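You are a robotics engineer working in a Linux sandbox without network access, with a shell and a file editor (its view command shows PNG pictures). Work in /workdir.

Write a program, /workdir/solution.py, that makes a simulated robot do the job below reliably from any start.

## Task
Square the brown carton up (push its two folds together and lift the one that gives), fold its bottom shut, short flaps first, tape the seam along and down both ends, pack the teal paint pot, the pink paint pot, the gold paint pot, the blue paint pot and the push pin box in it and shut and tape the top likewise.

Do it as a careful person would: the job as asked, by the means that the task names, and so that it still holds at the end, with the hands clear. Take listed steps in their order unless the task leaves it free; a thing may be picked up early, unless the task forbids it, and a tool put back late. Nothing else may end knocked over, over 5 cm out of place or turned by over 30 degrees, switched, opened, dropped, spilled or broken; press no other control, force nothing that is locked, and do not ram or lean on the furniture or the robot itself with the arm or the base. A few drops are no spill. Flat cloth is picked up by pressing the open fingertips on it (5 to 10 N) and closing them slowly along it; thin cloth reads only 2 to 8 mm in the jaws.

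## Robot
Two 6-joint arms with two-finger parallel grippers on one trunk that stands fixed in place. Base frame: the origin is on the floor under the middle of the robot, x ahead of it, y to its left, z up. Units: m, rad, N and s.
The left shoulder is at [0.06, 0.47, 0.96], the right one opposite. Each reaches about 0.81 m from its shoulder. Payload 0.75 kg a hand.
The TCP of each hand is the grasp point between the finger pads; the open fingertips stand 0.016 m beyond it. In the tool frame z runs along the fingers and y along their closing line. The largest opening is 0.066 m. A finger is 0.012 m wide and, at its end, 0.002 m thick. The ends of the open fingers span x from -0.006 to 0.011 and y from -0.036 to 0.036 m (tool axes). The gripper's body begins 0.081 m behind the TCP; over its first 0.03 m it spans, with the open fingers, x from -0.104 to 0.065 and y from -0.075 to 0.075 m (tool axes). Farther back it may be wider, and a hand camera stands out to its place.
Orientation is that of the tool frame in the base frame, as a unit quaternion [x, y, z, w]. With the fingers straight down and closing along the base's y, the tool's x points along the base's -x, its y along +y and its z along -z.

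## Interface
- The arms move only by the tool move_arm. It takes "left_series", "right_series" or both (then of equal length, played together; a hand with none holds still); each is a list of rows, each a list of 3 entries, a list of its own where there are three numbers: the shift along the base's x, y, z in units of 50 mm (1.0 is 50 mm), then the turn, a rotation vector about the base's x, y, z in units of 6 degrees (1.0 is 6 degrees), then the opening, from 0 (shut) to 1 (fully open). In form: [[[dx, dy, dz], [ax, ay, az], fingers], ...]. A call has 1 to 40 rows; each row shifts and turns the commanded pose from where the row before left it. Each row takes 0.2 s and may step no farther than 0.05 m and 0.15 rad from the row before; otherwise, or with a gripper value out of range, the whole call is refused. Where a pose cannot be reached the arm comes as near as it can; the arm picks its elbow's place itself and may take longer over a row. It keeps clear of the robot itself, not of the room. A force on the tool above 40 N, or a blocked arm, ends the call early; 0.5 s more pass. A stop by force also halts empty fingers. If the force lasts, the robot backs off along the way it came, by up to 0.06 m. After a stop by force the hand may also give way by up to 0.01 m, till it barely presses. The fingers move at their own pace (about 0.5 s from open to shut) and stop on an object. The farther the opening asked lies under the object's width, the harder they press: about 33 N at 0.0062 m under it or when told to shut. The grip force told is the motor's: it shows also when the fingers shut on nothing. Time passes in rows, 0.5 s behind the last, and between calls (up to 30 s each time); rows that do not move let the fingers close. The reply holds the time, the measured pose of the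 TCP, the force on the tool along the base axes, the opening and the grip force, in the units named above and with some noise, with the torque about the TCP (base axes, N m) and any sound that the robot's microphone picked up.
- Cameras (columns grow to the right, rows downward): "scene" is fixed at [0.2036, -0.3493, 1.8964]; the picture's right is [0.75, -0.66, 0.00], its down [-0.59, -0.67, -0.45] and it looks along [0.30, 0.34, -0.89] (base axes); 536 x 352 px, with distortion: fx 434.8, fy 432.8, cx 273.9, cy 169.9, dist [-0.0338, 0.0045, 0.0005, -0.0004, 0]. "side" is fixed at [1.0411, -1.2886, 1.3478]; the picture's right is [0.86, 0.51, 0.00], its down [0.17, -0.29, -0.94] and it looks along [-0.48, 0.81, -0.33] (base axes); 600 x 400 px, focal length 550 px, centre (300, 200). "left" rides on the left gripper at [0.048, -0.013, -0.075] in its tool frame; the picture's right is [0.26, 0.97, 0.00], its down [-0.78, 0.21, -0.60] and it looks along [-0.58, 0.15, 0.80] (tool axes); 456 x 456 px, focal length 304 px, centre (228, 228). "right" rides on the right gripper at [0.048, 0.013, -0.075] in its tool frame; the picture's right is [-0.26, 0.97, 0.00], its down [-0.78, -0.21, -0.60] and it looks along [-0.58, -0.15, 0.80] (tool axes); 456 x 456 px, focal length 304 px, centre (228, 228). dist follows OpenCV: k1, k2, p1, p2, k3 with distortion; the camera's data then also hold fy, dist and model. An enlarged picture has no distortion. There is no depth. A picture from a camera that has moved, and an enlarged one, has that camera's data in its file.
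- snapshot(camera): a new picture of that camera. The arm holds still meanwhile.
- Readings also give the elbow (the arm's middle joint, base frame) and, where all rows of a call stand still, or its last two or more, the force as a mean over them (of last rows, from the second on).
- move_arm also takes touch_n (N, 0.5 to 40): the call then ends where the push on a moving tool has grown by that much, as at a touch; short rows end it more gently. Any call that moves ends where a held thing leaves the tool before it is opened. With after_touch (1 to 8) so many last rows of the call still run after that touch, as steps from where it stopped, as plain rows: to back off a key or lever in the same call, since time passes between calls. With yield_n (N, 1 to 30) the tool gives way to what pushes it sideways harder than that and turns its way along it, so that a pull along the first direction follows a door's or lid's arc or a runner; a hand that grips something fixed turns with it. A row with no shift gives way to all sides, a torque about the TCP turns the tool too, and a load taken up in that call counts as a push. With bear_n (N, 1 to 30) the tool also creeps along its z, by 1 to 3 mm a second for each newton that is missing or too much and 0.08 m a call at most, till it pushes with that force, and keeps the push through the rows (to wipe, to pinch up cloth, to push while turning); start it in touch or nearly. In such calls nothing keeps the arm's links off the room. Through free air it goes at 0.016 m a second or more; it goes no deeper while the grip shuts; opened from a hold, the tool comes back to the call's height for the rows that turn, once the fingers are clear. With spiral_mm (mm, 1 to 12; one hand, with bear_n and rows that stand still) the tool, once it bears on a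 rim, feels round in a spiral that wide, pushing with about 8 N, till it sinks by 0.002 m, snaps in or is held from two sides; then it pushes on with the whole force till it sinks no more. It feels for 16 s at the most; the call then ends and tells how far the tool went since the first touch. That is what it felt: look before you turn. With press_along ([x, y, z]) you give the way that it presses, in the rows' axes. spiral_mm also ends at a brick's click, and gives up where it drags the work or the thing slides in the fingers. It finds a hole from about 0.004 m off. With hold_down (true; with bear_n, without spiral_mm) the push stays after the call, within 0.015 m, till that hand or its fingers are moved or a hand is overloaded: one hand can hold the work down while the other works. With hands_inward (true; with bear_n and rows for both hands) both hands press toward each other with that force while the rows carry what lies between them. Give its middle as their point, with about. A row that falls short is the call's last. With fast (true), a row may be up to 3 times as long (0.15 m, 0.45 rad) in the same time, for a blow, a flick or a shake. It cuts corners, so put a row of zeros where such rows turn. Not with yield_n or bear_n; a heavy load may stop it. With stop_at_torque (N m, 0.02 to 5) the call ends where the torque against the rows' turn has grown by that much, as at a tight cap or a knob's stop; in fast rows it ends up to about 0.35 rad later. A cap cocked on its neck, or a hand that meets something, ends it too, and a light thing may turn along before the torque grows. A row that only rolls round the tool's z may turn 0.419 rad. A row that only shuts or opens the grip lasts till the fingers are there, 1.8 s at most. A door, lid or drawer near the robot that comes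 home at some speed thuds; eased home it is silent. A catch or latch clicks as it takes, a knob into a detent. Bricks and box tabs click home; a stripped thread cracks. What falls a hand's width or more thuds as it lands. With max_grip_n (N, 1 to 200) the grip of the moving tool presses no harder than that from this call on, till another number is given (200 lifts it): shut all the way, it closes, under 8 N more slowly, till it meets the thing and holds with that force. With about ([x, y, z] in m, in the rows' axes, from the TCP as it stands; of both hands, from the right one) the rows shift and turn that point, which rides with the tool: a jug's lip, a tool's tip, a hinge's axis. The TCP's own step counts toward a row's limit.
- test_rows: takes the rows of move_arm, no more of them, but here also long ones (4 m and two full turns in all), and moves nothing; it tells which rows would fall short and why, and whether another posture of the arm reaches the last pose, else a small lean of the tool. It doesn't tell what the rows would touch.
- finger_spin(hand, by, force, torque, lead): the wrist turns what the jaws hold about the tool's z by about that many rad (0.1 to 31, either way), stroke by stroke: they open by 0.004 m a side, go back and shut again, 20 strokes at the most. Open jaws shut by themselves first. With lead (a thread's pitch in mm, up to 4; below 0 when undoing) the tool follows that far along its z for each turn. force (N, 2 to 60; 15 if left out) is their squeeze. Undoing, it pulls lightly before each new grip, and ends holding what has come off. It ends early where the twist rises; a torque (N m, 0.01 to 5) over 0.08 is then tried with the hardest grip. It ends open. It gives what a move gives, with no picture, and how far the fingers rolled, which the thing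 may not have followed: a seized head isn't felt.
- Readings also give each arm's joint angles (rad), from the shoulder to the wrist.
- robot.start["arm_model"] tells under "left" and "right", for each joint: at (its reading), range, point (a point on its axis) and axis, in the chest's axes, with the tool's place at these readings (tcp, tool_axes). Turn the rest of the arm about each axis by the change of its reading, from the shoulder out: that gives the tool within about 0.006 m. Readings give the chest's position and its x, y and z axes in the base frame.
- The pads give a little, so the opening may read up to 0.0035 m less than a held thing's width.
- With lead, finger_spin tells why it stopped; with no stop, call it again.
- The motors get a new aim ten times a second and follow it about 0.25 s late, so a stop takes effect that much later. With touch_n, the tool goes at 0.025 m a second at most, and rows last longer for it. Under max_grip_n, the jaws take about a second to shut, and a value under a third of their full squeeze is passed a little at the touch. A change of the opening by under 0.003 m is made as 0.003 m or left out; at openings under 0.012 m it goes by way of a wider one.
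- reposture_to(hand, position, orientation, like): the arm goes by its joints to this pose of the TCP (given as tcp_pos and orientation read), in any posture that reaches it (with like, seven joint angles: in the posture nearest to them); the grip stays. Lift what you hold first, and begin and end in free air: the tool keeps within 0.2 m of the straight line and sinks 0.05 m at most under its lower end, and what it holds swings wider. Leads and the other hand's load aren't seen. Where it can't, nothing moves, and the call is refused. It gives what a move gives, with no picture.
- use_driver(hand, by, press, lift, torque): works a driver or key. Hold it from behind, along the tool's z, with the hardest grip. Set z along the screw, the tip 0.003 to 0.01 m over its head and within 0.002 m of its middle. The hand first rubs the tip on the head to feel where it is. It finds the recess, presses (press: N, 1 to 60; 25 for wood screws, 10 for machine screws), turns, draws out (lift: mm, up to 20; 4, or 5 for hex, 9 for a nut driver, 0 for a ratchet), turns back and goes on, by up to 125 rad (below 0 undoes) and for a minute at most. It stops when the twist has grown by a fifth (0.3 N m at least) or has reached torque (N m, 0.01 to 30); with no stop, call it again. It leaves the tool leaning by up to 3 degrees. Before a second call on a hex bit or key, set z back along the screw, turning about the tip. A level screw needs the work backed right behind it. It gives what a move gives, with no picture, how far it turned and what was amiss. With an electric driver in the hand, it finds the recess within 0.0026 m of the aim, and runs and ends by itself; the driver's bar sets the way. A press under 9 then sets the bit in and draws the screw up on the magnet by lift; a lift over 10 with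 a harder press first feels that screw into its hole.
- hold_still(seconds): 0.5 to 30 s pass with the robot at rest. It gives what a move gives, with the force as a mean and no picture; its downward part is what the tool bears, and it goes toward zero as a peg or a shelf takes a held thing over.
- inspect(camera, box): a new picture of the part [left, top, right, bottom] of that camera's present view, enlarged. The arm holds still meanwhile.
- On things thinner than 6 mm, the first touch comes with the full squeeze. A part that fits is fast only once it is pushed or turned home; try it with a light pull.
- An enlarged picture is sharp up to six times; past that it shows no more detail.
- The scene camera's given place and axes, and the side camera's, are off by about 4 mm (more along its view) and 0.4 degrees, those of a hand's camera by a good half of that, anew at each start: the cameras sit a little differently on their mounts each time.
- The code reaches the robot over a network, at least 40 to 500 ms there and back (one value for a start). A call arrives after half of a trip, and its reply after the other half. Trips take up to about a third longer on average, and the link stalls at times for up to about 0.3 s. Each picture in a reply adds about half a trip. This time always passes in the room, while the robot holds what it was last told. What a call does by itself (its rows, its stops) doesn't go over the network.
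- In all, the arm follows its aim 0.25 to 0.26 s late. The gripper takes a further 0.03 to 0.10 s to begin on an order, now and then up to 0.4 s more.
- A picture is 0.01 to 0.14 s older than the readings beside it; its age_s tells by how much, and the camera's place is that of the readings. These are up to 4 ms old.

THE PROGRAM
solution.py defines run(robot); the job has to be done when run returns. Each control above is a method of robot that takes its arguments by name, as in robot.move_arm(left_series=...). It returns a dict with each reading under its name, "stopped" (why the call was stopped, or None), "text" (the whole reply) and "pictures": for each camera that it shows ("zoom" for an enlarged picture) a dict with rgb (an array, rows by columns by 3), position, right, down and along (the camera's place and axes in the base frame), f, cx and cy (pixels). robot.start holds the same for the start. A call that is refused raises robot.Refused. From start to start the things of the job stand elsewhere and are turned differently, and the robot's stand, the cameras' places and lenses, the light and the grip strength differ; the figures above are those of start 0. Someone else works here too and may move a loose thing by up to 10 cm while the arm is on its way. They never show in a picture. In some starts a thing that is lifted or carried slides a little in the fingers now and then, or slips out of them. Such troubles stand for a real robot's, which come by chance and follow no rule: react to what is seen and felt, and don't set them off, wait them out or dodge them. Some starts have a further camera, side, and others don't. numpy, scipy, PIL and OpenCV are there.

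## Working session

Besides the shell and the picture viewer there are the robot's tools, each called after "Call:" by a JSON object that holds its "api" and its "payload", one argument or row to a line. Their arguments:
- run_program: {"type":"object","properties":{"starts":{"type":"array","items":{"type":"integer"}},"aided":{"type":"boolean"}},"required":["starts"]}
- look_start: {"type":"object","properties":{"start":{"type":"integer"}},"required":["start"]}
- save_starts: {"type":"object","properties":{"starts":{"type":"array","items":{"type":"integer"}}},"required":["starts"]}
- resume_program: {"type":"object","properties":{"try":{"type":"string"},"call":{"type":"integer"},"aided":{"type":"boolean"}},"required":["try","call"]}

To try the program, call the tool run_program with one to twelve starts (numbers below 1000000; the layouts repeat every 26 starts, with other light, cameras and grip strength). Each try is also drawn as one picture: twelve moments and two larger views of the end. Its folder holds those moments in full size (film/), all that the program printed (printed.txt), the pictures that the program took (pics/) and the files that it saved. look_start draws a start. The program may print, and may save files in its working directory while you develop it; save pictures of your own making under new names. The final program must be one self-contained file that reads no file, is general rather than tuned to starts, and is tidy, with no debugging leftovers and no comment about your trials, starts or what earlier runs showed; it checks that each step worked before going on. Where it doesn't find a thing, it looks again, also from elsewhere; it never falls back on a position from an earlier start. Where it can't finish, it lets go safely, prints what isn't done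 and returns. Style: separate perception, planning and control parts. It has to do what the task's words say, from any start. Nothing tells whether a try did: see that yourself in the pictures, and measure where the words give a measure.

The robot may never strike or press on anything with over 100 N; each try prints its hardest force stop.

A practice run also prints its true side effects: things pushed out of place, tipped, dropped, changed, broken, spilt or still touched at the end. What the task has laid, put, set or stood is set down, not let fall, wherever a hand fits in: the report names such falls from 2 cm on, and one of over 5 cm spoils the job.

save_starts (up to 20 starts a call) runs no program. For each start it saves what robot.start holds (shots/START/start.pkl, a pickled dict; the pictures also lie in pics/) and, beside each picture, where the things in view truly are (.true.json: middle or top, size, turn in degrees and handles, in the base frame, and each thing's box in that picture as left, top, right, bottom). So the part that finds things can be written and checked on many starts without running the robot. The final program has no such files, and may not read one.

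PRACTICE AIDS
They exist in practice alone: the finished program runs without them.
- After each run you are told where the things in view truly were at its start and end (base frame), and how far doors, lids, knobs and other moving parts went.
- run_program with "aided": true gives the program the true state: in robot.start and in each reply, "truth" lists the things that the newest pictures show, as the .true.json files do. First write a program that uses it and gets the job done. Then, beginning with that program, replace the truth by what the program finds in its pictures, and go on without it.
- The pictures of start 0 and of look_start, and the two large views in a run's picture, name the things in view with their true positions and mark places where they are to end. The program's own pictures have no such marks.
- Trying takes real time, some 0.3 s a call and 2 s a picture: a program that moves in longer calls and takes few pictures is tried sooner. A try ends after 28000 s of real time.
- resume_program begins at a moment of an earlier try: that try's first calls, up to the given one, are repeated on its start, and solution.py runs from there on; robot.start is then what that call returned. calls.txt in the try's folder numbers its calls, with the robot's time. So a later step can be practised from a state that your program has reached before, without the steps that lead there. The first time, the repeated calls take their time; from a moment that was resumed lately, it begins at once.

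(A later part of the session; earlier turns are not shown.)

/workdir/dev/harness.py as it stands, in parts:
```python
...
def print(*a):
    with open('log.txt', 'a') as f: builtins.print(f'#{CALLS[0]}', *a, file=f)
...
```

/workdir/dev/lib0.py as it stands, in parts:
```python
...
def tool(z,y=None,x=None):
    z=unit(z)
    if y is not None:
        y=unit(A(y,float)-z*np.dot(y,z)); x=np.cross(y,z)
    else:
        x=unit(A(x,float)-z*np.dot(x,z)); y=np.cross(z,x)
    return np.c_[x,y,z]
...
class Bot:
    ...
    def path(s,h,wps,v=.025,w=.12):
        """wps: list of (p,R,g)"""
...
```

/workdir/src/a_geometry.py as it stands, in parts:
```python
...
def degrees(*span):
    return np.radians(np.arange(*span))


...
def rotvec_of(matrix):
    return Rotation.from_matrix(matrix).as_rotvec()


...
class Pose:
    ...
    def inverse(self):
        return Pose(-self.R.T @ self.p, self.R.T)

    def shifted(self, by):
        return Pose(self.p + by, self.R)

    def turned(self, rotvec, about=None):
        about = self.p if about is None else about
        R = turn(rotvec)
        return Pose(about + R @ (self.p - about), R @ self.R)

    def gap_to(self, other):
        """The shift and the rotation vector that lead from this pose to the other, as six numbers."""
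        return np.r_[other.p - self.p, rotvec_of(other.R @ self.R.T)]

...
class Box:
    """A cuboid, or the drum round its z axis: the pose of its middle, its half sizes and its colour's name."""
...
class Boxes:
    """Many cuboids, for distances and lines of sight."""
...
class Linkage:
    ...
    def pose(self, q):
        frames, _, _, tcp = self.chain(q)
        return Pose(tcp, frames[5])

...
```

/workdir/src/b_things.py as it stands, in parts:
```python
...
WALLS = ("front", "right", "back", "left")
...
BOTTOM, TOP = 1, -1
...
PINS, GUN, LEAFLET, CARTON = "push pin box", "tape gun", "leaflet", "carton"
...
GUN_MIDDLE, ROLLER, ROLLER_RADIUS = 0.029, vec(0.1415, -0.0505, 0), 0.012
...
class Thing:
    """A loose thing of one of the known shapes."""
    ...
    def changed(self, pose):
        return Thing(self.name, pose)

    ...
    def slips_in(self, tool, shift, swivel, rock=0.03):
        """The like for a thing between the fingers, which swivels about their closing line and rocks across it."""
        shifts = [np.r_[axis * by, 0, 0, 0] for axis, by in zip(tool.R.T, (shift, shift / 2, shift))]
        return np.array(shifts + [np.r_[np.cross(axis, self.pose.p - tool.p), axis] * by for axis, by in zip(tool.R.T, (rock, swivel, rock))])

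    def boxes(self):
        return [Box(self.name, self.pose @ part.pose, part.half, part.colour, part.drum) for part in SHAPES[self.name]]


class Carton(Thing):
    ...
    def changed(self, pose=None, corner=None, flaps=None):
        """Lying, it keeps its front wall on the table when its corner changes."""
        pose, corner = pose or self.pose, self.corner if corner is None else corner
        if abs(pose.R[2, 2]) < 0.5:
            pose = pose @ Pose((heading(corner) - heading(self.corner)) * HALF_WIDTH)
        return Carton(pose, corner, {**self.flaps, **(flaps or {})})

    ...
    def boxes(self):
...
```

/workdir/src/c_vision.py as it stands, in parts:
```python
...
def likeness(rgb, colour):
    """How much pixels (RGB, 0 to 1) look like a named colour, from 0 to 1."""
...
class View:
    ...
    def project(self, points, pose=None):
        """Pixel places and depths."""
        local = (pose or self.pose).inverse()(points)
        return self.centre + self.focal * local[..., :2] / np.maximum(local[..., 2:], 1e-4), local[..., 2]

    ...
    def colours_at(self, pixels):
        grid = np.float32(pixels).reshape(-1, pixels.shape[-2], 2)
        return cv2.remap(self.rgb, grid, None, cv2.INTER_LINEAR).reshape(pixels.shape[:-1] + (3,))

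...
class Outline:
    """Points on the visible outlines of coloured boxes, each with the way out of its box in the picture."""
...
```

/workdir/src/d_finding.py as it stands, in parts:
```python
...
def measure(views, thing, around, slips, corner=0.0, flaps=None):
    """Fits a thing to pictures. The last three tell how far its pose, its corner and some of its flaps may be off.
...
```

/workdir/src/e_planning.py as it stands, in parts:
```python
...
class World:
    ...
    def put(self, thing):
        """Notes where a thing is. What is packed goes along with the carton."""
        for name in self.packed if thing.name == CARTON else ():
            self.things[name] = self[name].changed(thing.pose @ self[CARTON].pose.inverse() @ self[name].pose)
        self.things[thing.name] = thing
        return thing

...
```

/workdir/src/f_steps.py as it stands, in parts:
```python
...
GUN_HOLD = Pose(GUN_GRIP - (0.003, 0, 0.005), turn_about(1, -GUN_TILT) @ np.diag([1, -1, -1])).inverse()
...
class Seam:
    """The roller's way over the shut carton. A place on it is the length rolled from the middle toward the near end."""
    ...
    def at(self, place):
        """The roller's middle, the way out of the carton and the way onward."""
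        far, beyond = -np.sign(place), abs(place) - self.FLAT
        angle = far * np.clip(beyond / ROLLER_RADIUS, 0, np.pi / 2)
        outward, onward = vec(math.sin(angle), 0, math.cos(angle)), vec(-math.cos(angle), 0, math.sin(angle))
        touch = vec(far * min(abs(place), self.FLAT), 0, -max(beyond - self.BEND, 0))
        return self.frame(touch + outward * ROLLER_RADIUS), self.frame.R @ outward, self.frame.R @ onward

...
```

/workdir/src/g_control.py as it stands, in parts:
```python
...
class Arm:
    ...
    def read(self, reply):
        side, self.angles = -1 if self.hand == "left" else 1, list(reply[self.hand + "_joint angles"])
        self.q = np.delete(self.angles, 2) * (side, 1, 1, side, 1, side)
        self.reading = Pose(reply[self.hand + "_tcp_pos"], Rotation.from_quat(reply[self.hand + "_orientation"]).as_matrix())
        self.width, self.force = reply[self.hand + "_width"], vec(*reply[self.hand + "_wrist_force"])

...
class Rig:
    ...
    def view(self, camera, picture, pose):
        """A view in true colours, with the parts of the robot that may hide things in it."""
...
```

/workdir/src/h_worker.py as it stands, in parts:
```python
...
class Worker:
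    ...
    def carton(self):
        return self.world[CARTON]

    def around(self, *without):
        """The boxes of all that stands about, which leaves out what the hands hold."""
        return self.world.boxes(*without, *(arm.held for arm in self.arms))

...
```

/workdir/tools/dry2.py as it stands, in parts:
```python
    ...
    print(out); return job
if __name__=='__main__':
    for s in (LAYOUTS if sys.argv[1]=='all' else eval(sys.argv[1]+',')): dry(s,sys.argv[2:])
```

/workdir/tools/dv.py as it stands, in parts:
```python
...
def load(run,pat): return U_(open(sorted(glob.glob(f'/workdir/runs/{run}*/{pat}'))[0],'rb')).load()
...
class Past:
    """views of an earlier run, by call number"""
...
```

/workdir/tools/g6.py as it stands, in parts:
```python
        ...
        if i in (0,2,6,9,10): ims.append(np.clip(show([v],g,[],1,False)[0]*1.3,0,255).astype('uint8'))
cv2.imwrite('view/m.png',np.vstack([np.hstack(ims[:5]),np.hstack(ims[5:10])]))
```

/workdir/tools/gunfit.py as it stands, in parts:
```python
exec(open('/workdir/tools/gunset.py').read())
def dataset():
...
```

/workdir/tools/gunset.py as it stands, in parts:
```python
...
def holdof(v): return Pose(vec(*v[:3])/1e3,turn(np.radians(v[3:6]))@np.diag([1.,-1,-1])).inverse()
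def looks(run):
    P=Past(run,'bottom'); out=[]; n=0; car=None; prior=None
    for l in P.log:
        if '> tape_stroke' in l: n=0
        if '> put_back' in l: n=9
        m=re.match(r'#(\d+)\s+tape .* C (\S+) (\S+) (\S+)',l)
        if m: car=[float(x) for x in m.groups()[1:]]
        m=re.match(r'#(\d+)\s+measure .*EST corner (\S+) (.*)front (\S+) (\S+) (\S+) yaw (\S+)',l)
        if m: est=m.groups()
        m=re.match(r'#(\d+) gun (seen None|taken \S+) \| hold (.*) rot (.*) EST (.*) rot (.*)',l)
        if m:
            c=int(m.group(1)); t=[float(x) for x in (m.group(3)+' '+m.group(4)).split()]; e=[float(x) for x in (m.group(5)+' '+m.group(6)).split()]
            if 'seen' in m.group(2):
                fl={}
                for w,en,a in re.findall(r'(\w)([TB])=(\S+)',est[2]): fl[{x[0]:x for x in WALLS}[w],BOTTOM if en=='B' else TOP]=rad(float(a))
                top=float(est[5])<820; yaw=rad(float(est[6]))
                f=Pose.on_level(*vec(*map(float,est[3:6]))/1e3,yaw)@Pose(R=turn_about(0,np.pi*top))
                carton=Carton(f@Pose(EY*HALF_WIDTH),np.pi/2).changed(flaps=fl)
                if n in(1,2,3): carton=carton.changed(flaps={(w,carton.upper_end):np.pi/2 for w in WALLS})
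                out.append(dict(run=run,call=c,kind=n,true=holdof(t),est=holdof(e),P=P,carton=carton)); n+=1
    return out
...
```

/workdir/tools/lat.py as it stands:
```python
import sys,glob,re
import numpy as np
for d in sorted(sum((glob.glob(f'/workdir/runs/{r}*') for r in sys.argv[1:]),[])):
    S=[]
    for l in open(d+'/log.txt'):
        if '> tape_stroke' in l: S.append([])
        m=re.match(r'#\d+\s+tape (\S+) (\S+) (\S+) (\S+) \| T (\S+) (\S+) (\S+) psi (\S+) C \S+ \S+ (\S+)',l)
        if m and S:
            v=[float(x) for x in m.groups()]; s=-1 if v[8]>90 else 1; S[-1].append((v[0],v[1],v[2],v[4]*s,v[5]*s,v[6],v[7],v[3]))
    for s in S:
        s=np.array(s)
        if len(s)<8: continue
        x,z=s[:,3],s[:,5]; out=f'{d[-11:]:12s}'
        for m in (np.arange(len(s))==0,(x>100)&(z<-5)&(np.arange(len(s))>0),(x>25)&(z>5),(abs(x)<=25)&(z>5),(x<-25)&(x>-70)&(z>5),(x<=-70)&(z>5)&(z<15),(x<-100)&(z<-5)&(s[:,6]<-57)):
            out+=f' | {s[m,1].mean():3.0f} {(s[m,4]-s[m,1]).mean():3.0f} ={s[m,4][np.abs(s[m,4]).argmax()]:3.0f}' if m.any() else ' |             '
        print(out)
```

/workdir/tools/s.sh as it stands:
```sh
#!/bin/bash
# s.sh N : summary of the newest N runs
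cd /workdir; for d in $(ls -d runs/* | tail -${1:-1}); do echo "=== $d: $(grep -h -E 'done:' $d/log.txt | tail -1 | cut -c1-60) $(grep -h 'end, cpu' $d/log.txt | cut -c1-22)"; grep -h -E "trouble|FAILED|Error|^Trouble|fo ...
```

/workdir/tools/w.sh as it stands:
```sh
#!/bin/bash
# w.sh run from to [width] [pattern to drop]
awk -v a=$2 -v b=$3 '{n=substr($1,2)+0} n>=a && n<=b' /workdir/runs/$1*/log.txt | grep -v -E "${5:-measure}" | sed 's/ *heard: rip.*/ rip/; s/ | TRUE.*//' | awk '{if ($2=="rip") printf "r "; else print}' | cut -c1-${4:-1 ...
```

```bash
cd /workdir && tools/s.sh 1; python3 tools/lat.py 147; grep -E "tape |gun seen|heard: snap|redness" runs/147*/log.txt | awk '/tape -1[0-9][0-9] /{f=1} /tape [0-9]/{f=0} f' | sed 's/ C [0-9]* -[0-9]* -[0-9]*//; s/gun seen None | hold [^r]*//; s/EST [^r]*/E /' | cut -c1-100 | head -64
```

```text
=== runs/147_start57: #701 done: taping the bottom cpu 22 #701 end, cpu 21.9 TRU
#472 tape_holds left False
#472 trouble with taping the seam: the tape does not lie all along the seam and down both ends
147_start57  |  -1   0 = -1 |   1  -8 =-10 |  -0   8 = 11 |  -1   5 =  6 |   0   4 =  5 |  -2   5 =  4 |             
147_start57  |  -1   3 =  2 |   0  -4 = -5 |   1   2 =  8 |   0   1 =  2 |   0   2 =  3 |   2   0 =  4 |  -1  26 = 45
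#432      tape -101 -0 19 18 | T -130 20 -23 psi -26 sw 4.9/0.2 grip 12/13
#434      tape -104 -1 19 18 | T -124 19 -31 psi -40 sw 5.0/0.2 grip 11/12
#436      tape -110 -2 18 19 | T -119 17 -38 psi -53 sw 4.5/-0.1 grip 11/12
#437 rot 3.3 -40.0 2.7 E rot 6.1 -36.4 -11.8 fits 6 2 15 2 13
#438      tape -123 0 15 19 | T -132 18 -43 psi -54 sw 4.5/0.3 grip 12/13
#439 rot 3.0 -39.5 2.2 E rot 6.1 -36.4 -11.8 fits 4 2 22 3 13
#440      tape -129 0 -5 19 | T -136 19 -62 psi -54 sw 4.5/0.1 grip 13/14
#441 rot 3.0 -39.5 3.2 E rot 6.1 -36.4 -11.8 fits 7 5 15 3 15
#442      tape -111 -4 -10 19 | T -120 14 -68 psi -54 sw 2.9/-1.1 grip 12/14
#443 rot 2.3 -38.9 3.7 E rot 6.1 -36.4 -11.8 fits 4 4 18 3 14
#444      tape -116 -2 -27 19 | T -122 -1 -88 psi -52 sw -2.6/-0.6 grip 11/14
#445 rot -5.6 -32.6 6.3 E rot 6.1 -36.4 -11.8 fits 16 9 10 9 6
#446      tape -120 -2 -45 19 | T -121 -2 -108 psi -51 sw -2.6/-0.4 grip 10/13
#447 rot -5.9 -32.4 6.2 E rot 6.1 -36.4 -11.8 fits 18 9 5 7 11
#448      tape -133 -0 -49 19 | T -132 0 -111 psi -52 sw -2.4/-0.0 grip 11/13
#452 rot -5.9 -32.3 4.8 E rot 6.1 -36.4 -11.8 fits 5 17 6 15 3
#455 rot -4.3 -38.1 5.0 E rot 6.1 -36.4 -11.8 fits 9 12 15 11 0
#466    redness 1.9 1.9 2.0 1.9 1.9 1.9 1.9 1.9 1.9 1.9 1.0 1.0 1.0 1.0 1.0 1.0
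#468    redness 1.9 1.9 1.9 1.9 1.9 1.9 1.9 1.9 1.9 1.9 1.0 1.0 1.0 1.0 1.0 1.0
#470    redness 1.9 1.9 1.9 1.9 1.9 1.9 1.9 1.9 1.9 1.9 1.0 1.0 1.0 1.0 1.0 1.0
#472    redness 1.9 1.9 1.9 1.9 1.9 1.9 1.9 1.9 1.9 2.0 0.9 1.0 1.0 1.0 1.0 1.0
#472 trouble with taping the seam: the tape does not lie all along the seam and down both ends
#483    measure share 0.81 of 99 E 
#539    measure share 0.88 of 106 E rue)
#561 rot 7.1 -41.6 -2.2 E rot 3.2 -40.6 -0.7 fits 73 73 45 10 11
#651      tape -102 -0 19 19 | T -100 5 17 psi -37 sw 1.5/0.1 grip 15/13
#653      tape -106 -0 19 19 | T -101 5 20 psi -52 sw 1.8/0.2 grip 14/13
#655      tape -108 0 21 19 | T -104 7 23 psi -68 sw 1.8/0.3 grip 16/13
#656 rot 5.8 -36.0 1.3 E rot 5.1 -36.4 2.8 fits 35 32 36 7 4
#657      tape -121 0 16 19 | T -114 -1 15 psi -67 sw 0.2/0.3 grip 14/13
#658 rot 5.4 -36.4 1.5 E rot 4.3 -37.1 2.2 fits 34 32 35 8 10
#659      tape -127 -1 -5 19 | T -120 -5 -8 psi -67 sw 0.1/0.8 grip 10/10
#660 rot 5.7 -36.5 1.8 E rot 4.7 -36.6 2.6 fits 34 34 32 9 6
#661      tape -121 -1 -9 20 | T -120 -18 -17 psi -65 sw -5.0/0.2 grip 11/11
#662 rot -5.7 -25.6 6.7 E rot 3.9 -24.3 3.9 fits 10 24 7 26 3
#663      tape -132 -1 -2 20 | T -135 11 -12 psi -64 sw -9.7/-12.1 grip 51/52
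#664      tape -117 -1 -10 20 | T -122 10 -21 psi -64 sw -10.1/-12.2 grip 52/52
#665 rot -5.9 -25.8 7.4 E rot 3.3 -17.8 3.8 fits 12 29 10 18 1
#666      tape -132 -0 -4 20 | T -133 35 -18 psi -63 sw -9.2/-18.3 grip 74/72
#667      tape -119 -1 -13 20 | T -122 35 -28 psi -63 sw -9.4/-18.4 grip 74/72
#668 rot -5.9 -26.0 7.7 E rot 2.5 -13.9 4.0 fits 20 23 12 1 7
#669      tape -134 -2 -5 20 | T -134 42 -19 psi -63 sw -9.6/-22.2 grip 82/81
#670      tape -120 0 -13 20 | T -120 44 -27 psi -64 sw -9.7/-22.1 grip 85/84
#671 rot -6.0 -25.8 7.2 E rot 2.3 -14.1 4.0 fits 23 16 22 1 7
#672      tape -120 1 -27 20 | T -121 45 -44 psi -63 sw -9.8/-22.0 grip 86/84
#673 rot -5.5 -25.6 7.5 E rot 2.3 -14.1 4.0 fits 19 16 18 0 8
#674      tape -121 0 -44 20 | T -120 43 -60 psi -63 sw -10.2/-22.0 grip 86/83
#675 rot -5.6 -25.3 7.3 E rot 2.3 -14.1 4.0 fits 17 14 6 0 9
#676      tape -132 0 -47 20 | T -133 43 -63 psi -63 sw -9.8/-21.9 grip 84/83
#677     heard: snap 
#680 rot -6.4 -25.4 4.6 E rot 2.3 -14.1 4.0 fits 12 9 9 4 4
#683 rot -3.1 -39.1 0.6 E rot 2.5 -29.2 3.8 fits 11 8 21 3 25
#690    measure share 0.00 of 69 E rue)
#690    measure share 0.82 of 87 E rue)
#694    redness 1.9 1.9 1.9 1.9 1.9 1.9 1.9 1.9 1.9 1.9 1.8 1.9 1.9 1.9 1.9 1.9
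#696    redness 1.9 1.9 1.9 1.9 2.0 1.9 1.9 1.9 1.9 2.0 2.0 1.9 1.9 1.9 1.9 1.9
#698    redness 1.9 1.9 2.0 1.9 1.9 2.0 1.9 1.9 2.0 1.9 2.3 2.0 2.0 2.0 2.0 2.0
#700    redness 1.5 1.6 1.6 1.6 1.7 1.7 1.7 1.7 1.8 1.8 1.7 1.7 1.7 1.7 1.7 1.7
```

```bash
cd /workdir && cp runs/141_start57/cp_bottom_314.pkl runs/147_start57/ ; cat > /tmp/g4.py <<'E'
exec(open('/workdir/tools/gunset.py').read())
P=Past('147_start57','bottom'); ims=[]
for L in looks('147_start57'):
    c=L['call']
    if c not in (658,662,668,673): continue
    v=P.view(c); P.at(c); tool=P.job.right.pose; P.job.world.things[CARTON]=L['carton'].changed(flaps={(w,BOTTOM):np.pi/2 for w in WALLS}); A=P.job.around(GUN)
    g=Thing(GUN,tool@L['true']); g2,f=measure([v],g,A,g.slips_in(tool,.007,.08,.06))
    print(c,f.matched,f.seen,(g2.pose(ROLLER)-g.pose(ROLLER)).round(3),np.degrees(rotvec_of((g2.pose.inverse()@tool).R@np.diag([1.,-1,-1]))).round(1))
    im=cv2.imread(P.pics[c]).copy()
    if c in(658,668):
        o=Outline(v,v.pose,Boxes(g.boxes()+[Box(b.name,b.pose,b.half,None,b.drum) for b in A]))
        for p in o.pixels: cv2.circle(im,tuple(int(round(x*8)) for x in p),10,(0,255,0),-1,cv2.LINE_AA,3)
    ims.append(cv2.resize(im,(480,480)))
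cv2.imwrite('view/m.png',np.hstack([ims[0],ims[1],ims[2]]))
E
OMP_NUM_THREADS=1 python3 /tmp/g4.py
```

```text
Traceback (most recent call last):
  File "/tmp/g4.py", line 3, in <module>
    for L in looks('147_start57'):
             ~~~~~^^^^^^^^^^^^^^^
  File "<string>", line 15, in looks
ValueError: could not convert string to float: 'fits'
```

View /workdir/view/m.png

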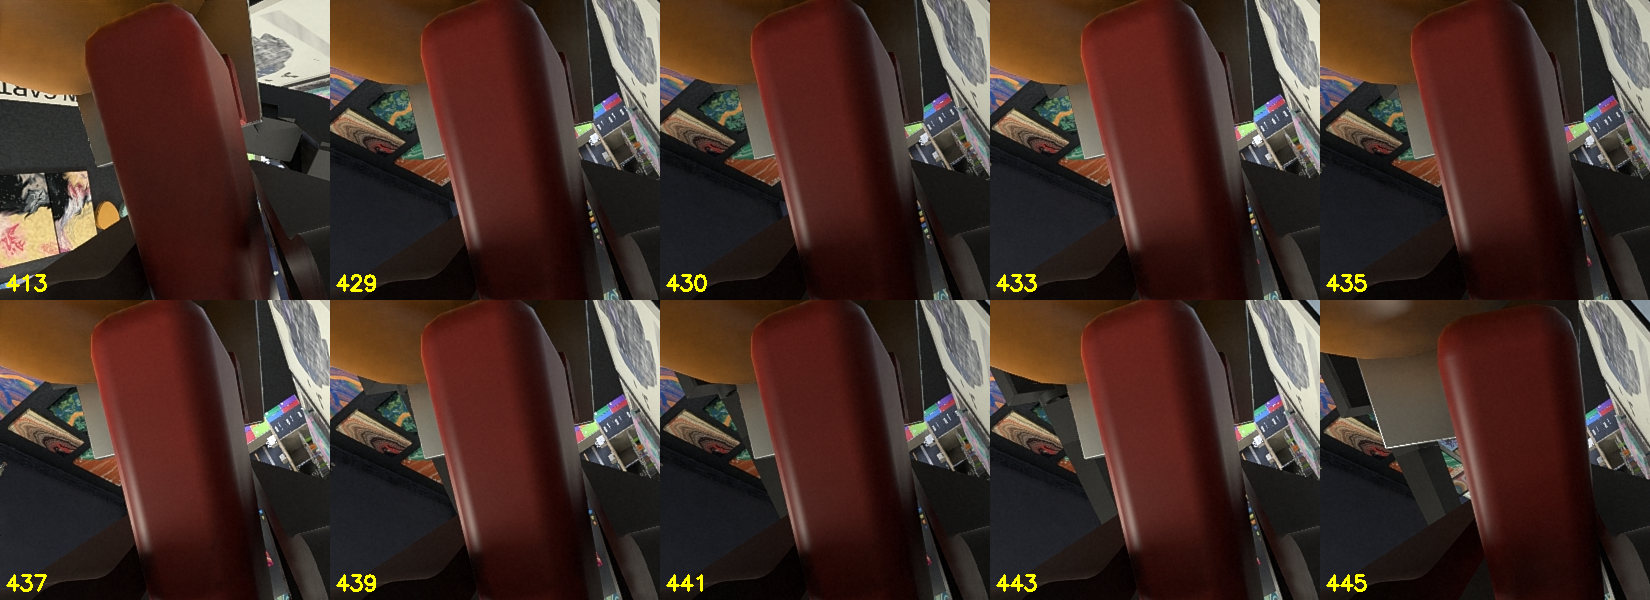

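```bash
cd /workdir && sed -i "s/    for l in P.log:\n//; s/m=re.match(r'#(\\\\d+) gun (seen None|taken \\\\S+) \\\\| hold (.\*) rot (.\*) EST (.\*) rot (.\*)',l)/m=re.match(r'#(\\\\d+) gun (seen None|taken \\\\S+) \\\\| hold (.*) rot (.*) EST (.*) rot (.*)',l.split(' fits')[0])/" tools/gunset.py; grep -c "split(' fits')" tools/gunset.py; cat > /tmp/g4.py <<'E'
exec(open('/workdir/tools/gunset.py').read())
P=Past('147_start57','bottom'); ims=[]; T={}
for l in P.log:
    m=re.match(r'#(\d+) gun seen None \| hold (.*) rot (.*) EST',l)
    if m: T[int(m.group(1))]=holdof([float(x) for x in (m.group(2)+' '+m.group(3)).split()])
P.job.world.put(P.job.carton.changed(flaps={(w,BOTTOM):np.pi/2 for w in WALLS}))
for c in (658,662,668,673):
    v=P.view(c); P.at(c); tool=P.job.right.pose; A=P.job.around(GUN)
    g=Thing(GUN,tool@T[c]); g2,f=measure([v],g,A,g.slips_in(tool,.007,.08,.06))
    print(c,f.matched,f.seen,(g2.pose(ROLLER)-g.pose(ROLLER)).round(3),np.degrees(rotvec_of((g2.pose.inverse()@tool).R@np.diag([1.,-1,-1]))).round(1))
    im=cv2.imread(P.pics[c]).copy()
    if c in(658,668):
        o=Outline(v,v.pose,Boxes(g.boxes()+[Box(b.name,b.pose,b.half,None,b.drum) for b in A]))
        for p in o.pixels: cv2.circle(im,tuple(int(round(x*8)) for x in p),10,(0,255,0),-1,cv2.LINE_AA,3)
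    ims.append(cv2.resize(im,(480,480)))
cv2.imwrite('view/m.png',np.hstack([ims[0],ims[1],ims[2]]))
E
OMP_NUM_THREADS=1 python3 /tmp/g4.py
```

```text
1
658 35 52 [-0.001  0.001 -0.   ] [  5.3 -36.3   1.7]
662 41 57 [ 0.     0.001 -0.001] [ -6.3 -26.    7.1]
668 41 56 [-0.004 -0.    -0.004] [ -5.6 -25.3   9. ]
673 38 54 [-0.002 -0.001 -0.003] [ -5.4 -25.2   8.4]
```

View /workdir/view/m.png

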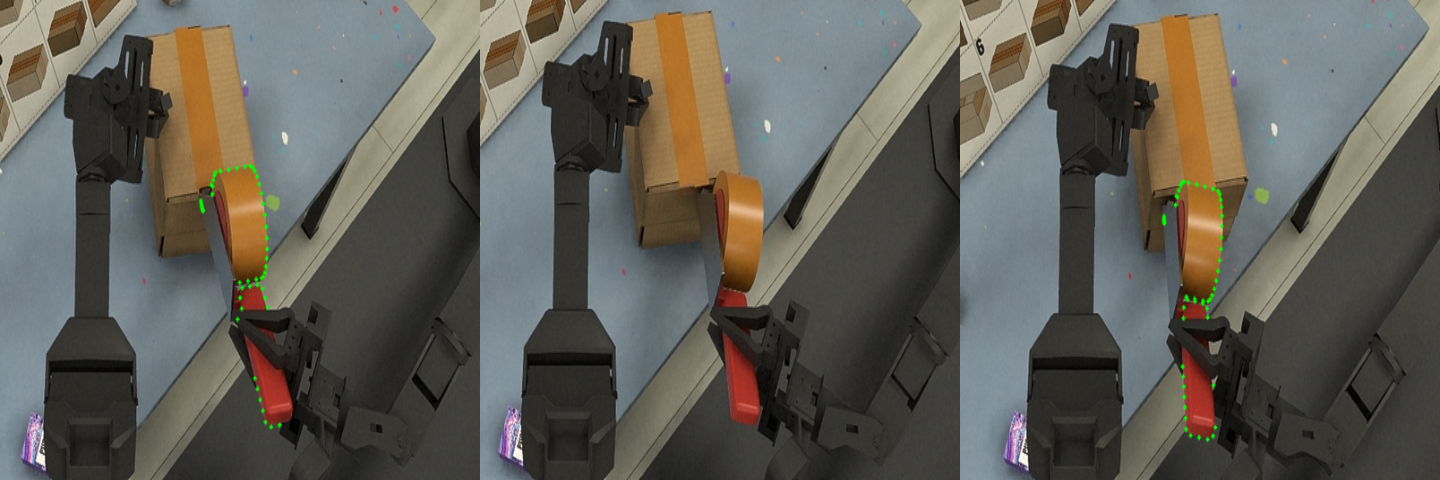

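```bash
cd /workdir && tools/w.sh 147_start57 386 432 125 | sed 's/ C [0-9]* -[0-9]* -[0-9]*//; s/^r //' | cut -c1-100 | tail -22; cat > /tmp/g5.py <<'E'
exec(open('/workdir/tools/gunfit.py').read())
def climb(views,gun,tool,around,step=.13,rounds=3,pri=(.007,.08,.06)):
    def fit(g): return measure(views,g,around,g.slips_in(tool,*pri))
    best=fit(gun); n=1
    for _ in range(rounds):
        g=best[0]
        cand=max((fit(g.changed(g.pose.turned(ax*s,tool.p))) for ax in tool.R.T for s in(step,-step)),key=lambda r:r[1].matched); n+=6
        if cand[1].matched<=best[1].matched+2: break
        best=cand
    return best
def grid(views,gun,tool,around,sw=(0,.125,-.125,.25,-.25),rk=(0,.14,-.14),ro=(0,.14,-.14),pri=(.007,.08,.06)):
    def fit(g): return measure(views,g,around,g.slips_in(tool,*pri))
    G=[gun.changed(gun.pose.turned(tool.R[:,1]*a+gun.pose.R[:,2]*b+gun.pose.R[:,0]*c,tool.p)) for a in sw for b in rk for c in ro]
    return max(map(fit,G),key=lambda r:r[1].matched)
P=Past('147_start57','bottom'); T={}; E_={}; S=[]
P.job.world.put(P.job.carton.changed(flaps={(w,BOTTOM):np.pi/2 for w in WALLS})); last=None
for l in P.log:
    m=re.match(r'#(\d+) gun seen None \| hold (.*) rot (.*) EST (.*) rot (.*) fits',l)
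    if m:
        c=int(m.group(1)); t=holdof([float(x) for x in (m.group(2)+' '+m.group(3)).split()]); e=holdof([float(x) for x in (m.group(4)+' '+m.group(5)).split()])
        if c in (437,441,445,447,662,665,668,673,675):
            v=P.view(c); P.at(c); S.append((c,v,P.job.right.pose,t,last if c!=437 else e,P.job.around(GUN)))
        last=e
fr=Seam(P.job.carton).frame
if __name__=='__main__':
  for name,f in (('climb',climb),('grid',grid)):
    t0=time.time(); out=[]
    for c,v,tool,t,e,A in S:
        g,ft=f([v],Thing(GUN,tool@e),tool,A); d=fr.R.T@(g.pose(ROLLER)-(tool@t)(ROLLER))*1e3
        out.append(f'{c}:{ft.matched} {d[0]:.0f},{d[1]:.0f},{d[2]:.0f}')
    print(name,round((time.time()-t0)/len(S),2),' | '.join(out))
E
OMP_NUM_THREADS=1 python3 /tmp/g5.py
```

```text
#391 gun seen None | hold -61.7 -15.0 -22.2 rot 7.3 -36.7 1.3 EST -50.3 -27.5 -23.3 rot 6.1 -36.4 -1
#398      tape 54 -2 19 19 | T 2 6 16 psi 9 sw 1.5/0.1 grip 13/12
#400      tape 56 -2 19 19 | T 1 6 16 psi 9 sw 1.7/0.2 grip 14/12
#402      tape 53 0 13 19 | T -2 6 12 psi 10 sw 0.8/0.5 grip 14/12
#404      tape 31 -1 11 19 | T -24 4 12 psi 11 sw 0.2/0.0 grip 13/12
#406      tape 10 0 12 19 | T -46 5 12 psi 10 sw 0.4/0.2 grip 14/14
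#408      tape -7 1 14 19 | T -63 3 12 psi 9 sw 0.5/0.5 grip 13/13
#410      tape -23 -1 12 19 | T -79 4 12 psi 9 sw 0.2/0.1 grip 13/12
#412      tape -39 -2 12 19 | T -95 3 12 psi 8 sw 0.0/-0.0 grip 13/12
#414      tape -60 -3 6 19 | T -116 -2 5 psi 7 sw -1.1/-0.7 grip 13/13
#416     heard: snap 
#416      tape -70 -4 2 19 | T -123 -3 -8 psi 5 sw -1.9/-1.2 grip 14/14
#418      tape -76 1 11 19 | T -123 -5 -9 psi 2 sw -2.0/0.2 grip 13/14
#420      tape -84 2 13 19 | T -123 -3 -11 psi -0 sw -2.1/0.4 grip 14/14
#422      tape -89 1 12 19 | T -124 -4 -11 psi -1 sw -2.0/0.2 grip 14/14
#424      tape -91 -0 11 19 | T -125 -4 -11 psi -1 sw -1.9/0.0 grip 13/13
#426      tape -89 -1 20 19 | T -125 17 -5 psi -1 sw 3.9/-0.1 grip 13/13
#428      tape -89 -2 20 19 | T -125 17 -4 psi -1 sw 3.9/-0.2 grip 13/13
#430      tape -97 -0 21 18 | T -127 18 -13 psi -15 sw 4.5/0.4 grip 13/12
#432      tape -101 -0 19 18 | T -130 20 -23 psi -26 sw 4.9/0.2 grip 12/13
climb 0.48 437:14 17,-14,64 | 441:21 -4,-7,31 | 445:31 -15,2,17 | 447:16 2,3,54 | 662:44 -5,1,-5 | 665:38 -5,2,-4 | 668:31 0,-32,14 | 673:20 0,-46,16 | 675:28 0,-41,10
grid 1.46 437:21 2,17,34 | 441:22 -1,-8,34 | 445:24 5,-52,69 | 447:17 -7,4,41 | 662:39 -3,-0,5 | 665:35 -13,-31,11 | 668:32 2,-10,10 | 673:27 -13,-42,-7 | 675:27 -13,-41,-8
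```

```bash
cd /workdir && sed -n '1,400p' src/c_vision.py | sed -n '6,190p'; sed -n 33,38p src/b_things.py
```

```text
TABLE_RGB = vec(0.505, 0.563, 0.636)
DARK = 0.13                         # darker pixels tell nothing
COLOURS = {  # hue, how far it may stray, least and most saturation, least brightness
    "card": (33, 14, 0.24, 0.85, 0.10), "tape": (29, 12, 0.53, 1.0, 0.15), "red": (2, 12, 0.40, 1.0, 0.18),
    "hub": (3, 12, 0.42, 1.0, 0.18), "teal": (183, 16, 0.45, 1.0, 0.25), "pink": (330, 20, 0.33, 1.0, 0.30),
    "gold": (47, 13, 0.50, 1.0, 0.35), "blue": (214, 14, 0.47, 1.0, 0.25), "purple": (275, 38, 0.14, 1.0, 0.12),
    "table": (213, 25, 0.11, 0.42, 0.15), "print": (35, 30, 0.0, 0.9, 0.15), "paper": (0, 200, -1, 0.11, 0.3)}


def likeness(rgb, colour):
    """How much pixels (RGB, 0 to 1) look like a named colour, from 0 to 1."""
    hue, stray, palest, deepest, darkest = COLOURS[colour]
    hsv = cv2.cvtColor(np.float32(rgb).reshape(-1, 1, 3), cv2.COLOR_RGB2HSV).reshape(rgb.shape)
    off = np.abs((hsv[..., 0] - hue + 180) % 360 - 180)
    margins = ((stray - off) / 6, (hsv[..., 1] - palest) / 0.08, (deepest - hsv[..., 1]) / 0.08 + (deepest == 1),
               (hsv[..., 2] - darkest) / 0.05)
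    like = np.clip(np.minimum.reduce(margins) + 0.5, 0, 1)
    return np.maximum(like, likeness(rgb, "paper")) if colour == "print" else like


class View:
    """A picture with its camera (x right, y down, z ahead), and the balls of the robot that hide parts of it.

    `wobble` tells how far the camera may be turned from the pose that is given.
    """

    def __init__(self, picture, pose, hiding=(np.zeros((0, 3)), np.zeros(0)), gain=1.0, wobble=0.0):
        self.rgb = cv2.GaussianBlur(np.float32(picture["rgb"] / 255 * gain), (0, 0), 0.8)
        self.pose, self.hiding, self.wobble = pose, hiding, wobble
        self.focal, self.centre = picture["f"], vec(picture["cx"], picture["cy"]) - 0.5
        self.size = vec(*self.rgb.shape[1::-1])

    def project(self, points, pose=None):
        """Pixel places and depths."""
        local = (pose or self.pose).inverse()(points)
        return self.centre + self.focal * local[..., :2] / np.maximum(local[..., 2:], 1e-4), local[..., 2]

    def rays(self, pixels, pose=None):
        flat = (np.asarray(pixels, float) - self.centre) / self.focal
        return np.concatenate([flat, np.ones_like(flat[..., :1])], -1) @ (pose or self.pose).R.T

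    def at_height(self, pixels, z):
        rays = self.rays(pixels)
        return self.pose.p + rays * (z - self.pose.p[2]) / rays[..., 2:]

    def colours_at(self, pixels):
        grid = np.float32(pixels).reshape(-1, pixels.shape[-2], 2)
        return cv2.remap(self.rgb, grid, None, cv2.INTER_LINEAR).reshape(pixels.shape[:-1] + (3,))

    def shows(self, points, pose=None, border=3):
        """Which points lie in the picture and are not hidden by the robot."""
        pixels, depth = self.project(points, pose)
        seen = (depth > 0.02) & np.all((pixels > border) & (pixels < self.size - 1 - border), -1)
        way, balls = self.rays(pixels) * depth[..., None], self.hiding[0] - self.pose.p
        length = np.linalg.norm(way, axis=-1, keepdims=True)
        along = (way / length) @ balls.T
        aside = (balls ** 2).sum(-1) - along ** 2
        return seen & ~np.any((along > 0) & (along < length) & (aside < self.hiding[1] ** 2), -1)


def prism_edges(corners):
    """The edges of a prism of half height 1 over a polygon: their ends and the normals of the faces beside them."""
    following = np.roll(corners, -1, 0)
    sides = np.c_[following[:, 1] - corners[:, 1], corners[:, 0] - following[:, 0], np.zeros(len(corners))]
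    edges = []
    for a, b, side, before in zip(corners, following, sides, np.roll(sides, 1, 0)):
        edges += [((*a, z), (*b, z), side, UP * z) for z in (-1, 1)] + [((*a, -1), (*a, 1), side, before)]
    return np.array(edges, float).transpose(1, 0, 2)


CUBOID_EDGES = prism_edges(np.array([(1, 1), (-1, 1), (-1, -1), (1, -1)]))
DRUM_EDGES = prism_edges(np.array([(math.cos(a), math.sin(a)) for a in np.arange(32) * np.pi / 16]))


class Outline:
    """Points on the visible outlines of coloured boxes, each with the way out of its box in the picture."""

    def __init__(self, view, camera, boxes, spacing=9.0):
        found = [self.of_box(view, camera, box, spacing) + (i,) for i, box in enumerate(boxes.list) if box.colour]
        local, along = (np.vstack([f[k] for f in found]) for k in (0, 1))
        index = np.concatenate([np.full(len(f[0]), f[2]) for f in found])
        points = np.einsum("nij,nj->ni", boxes.R[index], local) + boxes.p[index]
        outward = np.cross(along, points - camera.p)
        outward *= np.sign(np.einsum("ni,ni->n", outward, points - boxes.p[index]))[:, None]
        normal = (outward @ camera.R)[:, :2]
        normal /= np.linalg.norm(normal, axis=1, keepdims=True) + 1e-12
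        pixels, depth = view.project(points, camera)
        hidden = boxes.pierced(camera.p, points)
        hidden[np.arange(len(index)), index] = np.inf
        keep = view.shows(points, camera) & ((1 - hidden.min(1)) * depth < 0.001)
        beyond = boxes.pierced(camera.p, camera.p + view.rays(pixels + 2.5 * normal, camera) * depth[:, None])
        behind, step = beyond.argmin(1), (beyond.min(1) - 1) * depth
        colours = np.array([box.colour or "" for box in boxes.list])
        inner = np.isfinite(step) & (colours[behind] == colours[index])
        faces = np.einsum("bij,bj->bi", boxes.R, np.eye(3)[boxes.half.argmin(1)])
        flush = np.abs(np.einsum("ni,ni->n", faces[behind], faces[index])) > 0.9
        keep &= ~(inner & flush & (step < 0.012))
        keep &= view.colours_at(pixels + 3 * normal).max(-1) > DARK
        self.local, self.index, self.normal, self.inner = local[keep], index[keep], normal[keep], inner[keep]
        self.pixels, self.depth, self.colour = pixels[keep], depth[keep], colours[index[keep]]

    @staticmethod
    def of_box(view, camera, box, spacing):
        a, b, one, other = DRUM_EDGES if box.drum else CUBOID_EDGES
        eye = box.pose.inverse()(camera.p) / box.half
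        rim = (((eye - a) * one).sum(1) > 0) != (((eye - a) * other).sum(1) > 0)
        a, b = a[rim] * box.half, b[rim] * box.half
        step = max(spacing * np.linalg.norm(box.pose.p - camera.p) / view.focal, 0.003)
        counts = np.maximum(np.round(np.linalg.norm(b - a, axis=1) / step).astype(int), int(box.drum))
        edge = np.repeat(np.arange(len(a)), counts)
        share = (np.arange(len(edge)) - np.repeat(np.cumsum(counts) - counts, counts) + 0.5) / counts[edge]
        return a[edge] + (b - a)[edge] * share[:, None], (b - a)[edge] @ box.pose.R.T

    def points(self, boxes):
        return np.einsum("nij,nj->ni", boxes.R[self.index], self.local) + boxes.p[self.index]

    def search(self, view, reach):
        """The likeliest edge within `reach` pixels of each point: how far outward it lies, and how clear it is."""
        offsets = np.arange(-math.ceil(reach.max()) - 4, math.ceil(reach.max()) + 5)
        along = self.normal[:, ::-1] * (-1, 1)
        line = self.pixels[:, None] + offsets[:, None] * self.normal[:, None]
        profile = sum(view.colours_at(line + k * along[:, None]) for k in (-2, 0, 2)) / 3
        like = np.zeros(profile.shape[:2])
        for colour in set(self.colour):
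            like[self.colour == colour] = likeness(profile[self.colour == colour], colour)
        change = np.linalg.norm(profile[:, 2:] - profile[:, :-2], axis=-1)[:, 2:-2]
        inside, outside = like[:, :-6], like[:, 6:]
        brightness = profile.max(-1)
        fits = np.where(self.inner[:, None], inside * outside, inside * (1 - outside) * (brightness[:, 6:] > DARK))
        clear = fits * np.minimum(change / (0.25 * brightness[:, 3:-3] + 0.02), 1 + change)
        offsets = offsets[3:-3]
        inside_picture = np.all((line[:, 3:-3] > 3) & (line[:, 3:-3] < view.size - 4), -1)
        peak = (change[:, 1:-1] >= change[:, :-2]) & (change[:, 1:-1] > change[:, 2:]) & inside_picture[:, 1:-1]
        near = np.exp(-(offsets[1:-1] / reach[:, None]) ** 2) * (np.abs(offsets[1:-1]) <= reach[:, None])
        score = peak * clear[:, 1:-1] * near
        rows, best = np.arange(len(score)), score.argmax(1) + 1
        low, top, high = (change[rows, best + k] for k in (-1, 0, 1))
        shift = np.clip(0.5 * (high - low) / (2 * top - low - high + 1e-9), -0.5, 0.5)
        return offsets[best] + shift, np.minimum(clear[rows, best], 1) * (score.max(1) > 0.05)


class Fit:
    """The numbers of a model that make its outline lie on the edges in some views.

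    `model(x)` gives the boxes and the pose of each view's camera; `spread` tells how far each number may be off.
    """

    def __init__(self, views, model, guess, spread, rounds=7):
        guess, spread = np.array(guess, float), np.array(spread, float)
        self.x, doubt = guess.copy(), np.diag(spread ** 2)
        for _ in range(rounds):
            slopes, offsets, clear, widths, grain, inner = self.measure(views, model, spread, doubt)
            self.seen = len(offsets)
            step = np.zeros(len(guess))
            for narrowing in (1.0, 0.6, 0.35, 0.2, 0.12, 0.0):
                scale = np.maximum(widths * narrowing, 0.8 * grain)
                weight = clear * np.where(inner, 0.3, 1) / (1 + ((offsets - slopes @ step) / scale) ** 2) ** 2 / scale ** 2
                self.knowledge = slopes.T @ (slopes * weight[:, None]) / 6
                step = np.linalg.solve(self.knowledge + np.diag(spread ** -2.0),
                                       slopes.T @ (weight * offsets) / 6 + (guess - self.x) / spread ** 2)
            self.x += step
            self.doubt = np.linalg.inv(self.knowledge + np.diag(spread ** -2.0))
            doubt = doubt * 0.3 + self.doubt
        close = (np.abs(offsets - slopes @ step) < 2 * grain) & (clear > 0.15)
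        self.matched = int(close.sum())
        self.share = float(close[~inner].sum() / max((~inner).sum(), 1))

    def measure(self, views, model, spread, doubt):
        boxes, cameras = model(self.x)
        nudged = [model(self.x + nudge) for nudge in np.diag(spread * 1e-3)]
        columns = [(np.zeros((0, len(spread))), *np.zeros((4, 0)), np.zeros(0, bool))]
        for k, view in enumerate(views):
            outline = Outline(view, cameras[k], boxes)
            if not len(outline.index):
                continue
            moved = np.array([view.project(outline.points(b), c[k])[0] - outline.pixels for b, c in nudged])
            slopes = np.einsum("pni,ni->np", moved, outline.normal) / (spread * 1e-3)
            grain = np.clip(0.001 * view.focal / outline.depth, 1, 8)
            widths = np.clip(np.sqrt(np.einsum("np,pq,nq->n", slopes, doubt, slopes)), 1.5 * grain, 35)
            columns.append((slopes, *outline.search(view, 2 * widths + 1), widths, grain, outline.inner))
        return (np.concatenate(column) for column in zip(*columns))
SHAPES[GUN] = [cuboid((-0.1515, -0.030, -0.016), (-0.0226, -0.008, 0.016), "red"), cuboid((-0.04, -0.028, -0.025), (-0.023, -0.01, -0.016), "red"),
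               drum(0.0373, 0.0102, 0.0525, -0.024, 0.024, "tape"), drum(0.0373, 0.0102, 0.034, 0.0238, 0.0252, "hub"),
               cuboid((0.02, -0.0003, -0.024), (0.102, 0.0003, 0.024), "tape", Pose.on_level(0.0839, 0.0344, 0, rad(-62.5))),
               drum(*ROLLER[:2], ROLLER_RADIUS, -0.024, 0.024, "tape"), cuboid((0.134, -0.05, -0.025), (0.152, -0.037, 0.0255)),
               cuboid((-0.04, -0.042, -GUN_MIDDLE), (0.14, 0.005, -0.025))]
SHAPES[LEAFLET] = [cuboid((0, -0.21, 0), (0.002, 0.21, 0.1), "print", LEAN),
```

```bash
cd /workdir && cat > tools/gunfit2.py <<'E'
exec(open('/workdir/tools/gunfit.py').read())
def dataset2():
    if os.path.exists('/tmp/gunset2.pkl'): return pickle.load(open('/tmp/gunset2.pkl','rb'))
    D=list(dataset())
    for run in ('141_start57','147_start57'):
        P=Past(run,'bottom'); car=P.job.carton.changed(flaps={(w,BOTTOM):np.pi/2 for w in WALLS}); n=0
        for l in P.log:
            if '> tape_stroke' in l: n=0
            m=re.match(r'#(\d+) gun seen None \| hold (.*) rot (.*) EST',l)
            if m:
                c=int(m.group(1)); t=holdof([float(x) for x in (m.group(2)+' '+m.group(3)).split()])
                V={P.cam(k):P.view(k) for k in P.pics if c-2*(n<2)<=k<=c}; V.pop('right',0); P.at(c); P.job.world.things[CARTON]=car
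                for v in V.values(): v.rgb=np.float16(v.rgb)
                if n<2 or n%2: D.append(dict(run=run,call=c,kind=n if n<2 else 4,V=V,tool=P.job.right.pose,true=t,around=P.job.around(GUN),frame=Seam(car).frame))
                n+=1
    pickle.dump(D,open('/tmp/gunset2.pkl','wb')); return D
def score2(est,kinds=(0,1,2,3,4),verbose=0):
    D=dataset2(); t0=time.time(); E={k:[] for k in kinds}
    for j,L in enumerate(D):
        if L['kind'] not in kinds: continue
        rng=np.random.default_rng(j); V=[copy.copy(L['V'][k]) for k in ('left','zoom') if k in L['V']]
        for v in V: v.rgb=np.float32(v.rgb)
        if len(V)>1: V[0].wobble=.015
        tool=L['tool']; true=tool@L['true']
        for i in range(2):
            a=rng.normal(0,1,3)*(.05,.06,.04)
            if i and L['kind']>1: a=a*.6+np.array((.19,.19,.09))*rng.choice([-1,1],3)
            p=tool@GUN_HOLD if L['kind']==0 and i==0 else true.turned(true.R[:,0]*a[0]+tool.R[:,1]*a[1]+true.R[:,2]*a[2],tool.p).shifted(rng.normal(0,.003,3))
            g,f=est(V,Thing(GUN,p),tool,L['around'])
            e=L['frame'].R.T@((g.pose if f.matched>22 else p)(ROLLER)-true(ROLLER))*1e3; E[L['kind']].append([*e,f.matched>22])
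            if verbose and np.abs(e).max()>verbose: print('   ',L['run'],L['call'],L['kind'],i,e.round(),f.matched,f.seen)
    for k,e in E.items():
        e=np.array(e); print(k,len(e),'ok',int(e[:,3].sum()),'lat %.1f rms %.1f max %.0f >7: %d'%(e[:,1].mean(),np.sqrt((e[:,1]**2).mean()),np.abs(e[:,1]).max(),(np.abs(e[:,1])>7).sum()),'| x %.1f±%.1f max %.0f z %.1f±%.1f max %.0f'%(e[:,0].mean(),e[:,0].std(),np.abs(e[:,0]).max(),e[:,2].mean(),e[:,2].std(),np.abs(e[:,2]).max()))
    print('  time',round(time.time()-t0))
MARKS={'red':np.array([(x,y,z) for x in np.linspace(-.148,-.026,10) for y in(-.028,-.01) for z in(-.014,.014)]),
       'tape':np.array([(.0373+.05*math.cos(a),.0102+.05*math.sin(a),z) for a in degrees(0,360,20) for z in(-.022,.022)])}
def region(K=3,pen=.02,epen=1.,dts=(.12,.12,.07),pri=(.005,.04,.04),sep=.09):
    def est(views,gun,tool,around):
        A=np.array(list(itertools.product(np.linspace(-2,2,7),np.linspace(-2.4,2.4,17),np.linspace(-2.4,2.4,11))))
        axes=np.array([gun.pose.R[:,0],tool.R[:,1],gun.pose.R[:,2]]); rv=(A*dts)@axes; R=Rotation.from_rotvec(rv).as_matrix()
        s=-pen*(A**2).sum(1)
        for v in views:
            for col,m in MARKS.items():
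                pts=tool.p+(gun.pose(m)-tool.p)@R.transpose(0,2,1)
                s+=likeness(v.colours_at(v.project(pts)[0]),col).mean(1)
        starts=[np.zeros(3)]
        for _ in range(K):
            b=s.argmax(); starts.append(rv[b]); s[np.linalg.norm(rv-rv[b],axis=1)<sep]=-9
        G=[gun.changed(gun.pose.turned(r,tool.p)) for r in starts]
        F=[measure(views,g,around,g.slips_in(tool,*pri)) for g in G]
        def val(r):
            a=np.linalg.solve(axes.T,gun.pose.gap_to(r[0].pose)[3:])/dts
            return r[1].matched-epen*(a**2).sum()
        return max(F,key=val)
    return est
E
cat > /tmp/a.py <<'E'
exec(open('/workdir/tools/gunfit2.py').read())
dataset2(); score2(measure_held)
E
cat > /tmp/b.py <<'E'
exec(open('/workdir/tools/gunfit2.py').read())
score2(region())
E
export OMP_NUM_THREADS=1; python3 /tmp/a.py; python3 /tmp/b.py
```

```text
0 56 ok 56 lat 0.2 rms 4.0 max 16 >7: 3 | x 0.7±2.9 max 10 z 0.2±1.9 max 5
1 54 ok 54 lat -0.8 rms 3.1 max 9 >7: 2 | x -2.4±5.4 max 15 z 1.6±2.1 max 6
2 40 ok 40 lat -3.9 rms 10.4 max 35 >7: 16 | x 0.2±7.8 max 16 z 2.3±12.7 max 29
3 40 ok 39 lat -2.3 rms 11.1 max 39 >7: 15 | x -0.7±8.9 max 28 z 0.2±11.6 max 23
4 36 ok 27 lat 1.0 rms 19.5 max 49 >7: 23 | x -6.0±10.6 max 31 z -2.7±10.3 max 27
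  time 53
0 56 ok 56 lat 1.7 rms 5.2 max 14 >7: 11 | x -0.8±5.0 max 15 z 0.8±2.3 max 7
1 54 ok 54 lat -0.8 rms 2.8 max 8 >7: 2 | x -3.2±5.0 max 13 z 1.4±2.5 max 8
2 40 ok 38 lat -1.3 rms 9.5 max 44 >7: 8 | x -0.1±5.6 max 12 z 1.6±9.1 max 23
3 40 ok 40 lat 0.9 rms 11.1 max 58 >7: 11 | x -1.4±7.6 max 24 z -0.9±11.3 max 26
4 36 ok 30 lat -1.2 rms 16.4 max 49 >7: 13 | x -4.8±8.2 max 29 z -2.0±9.1 max 32
  time 45
```

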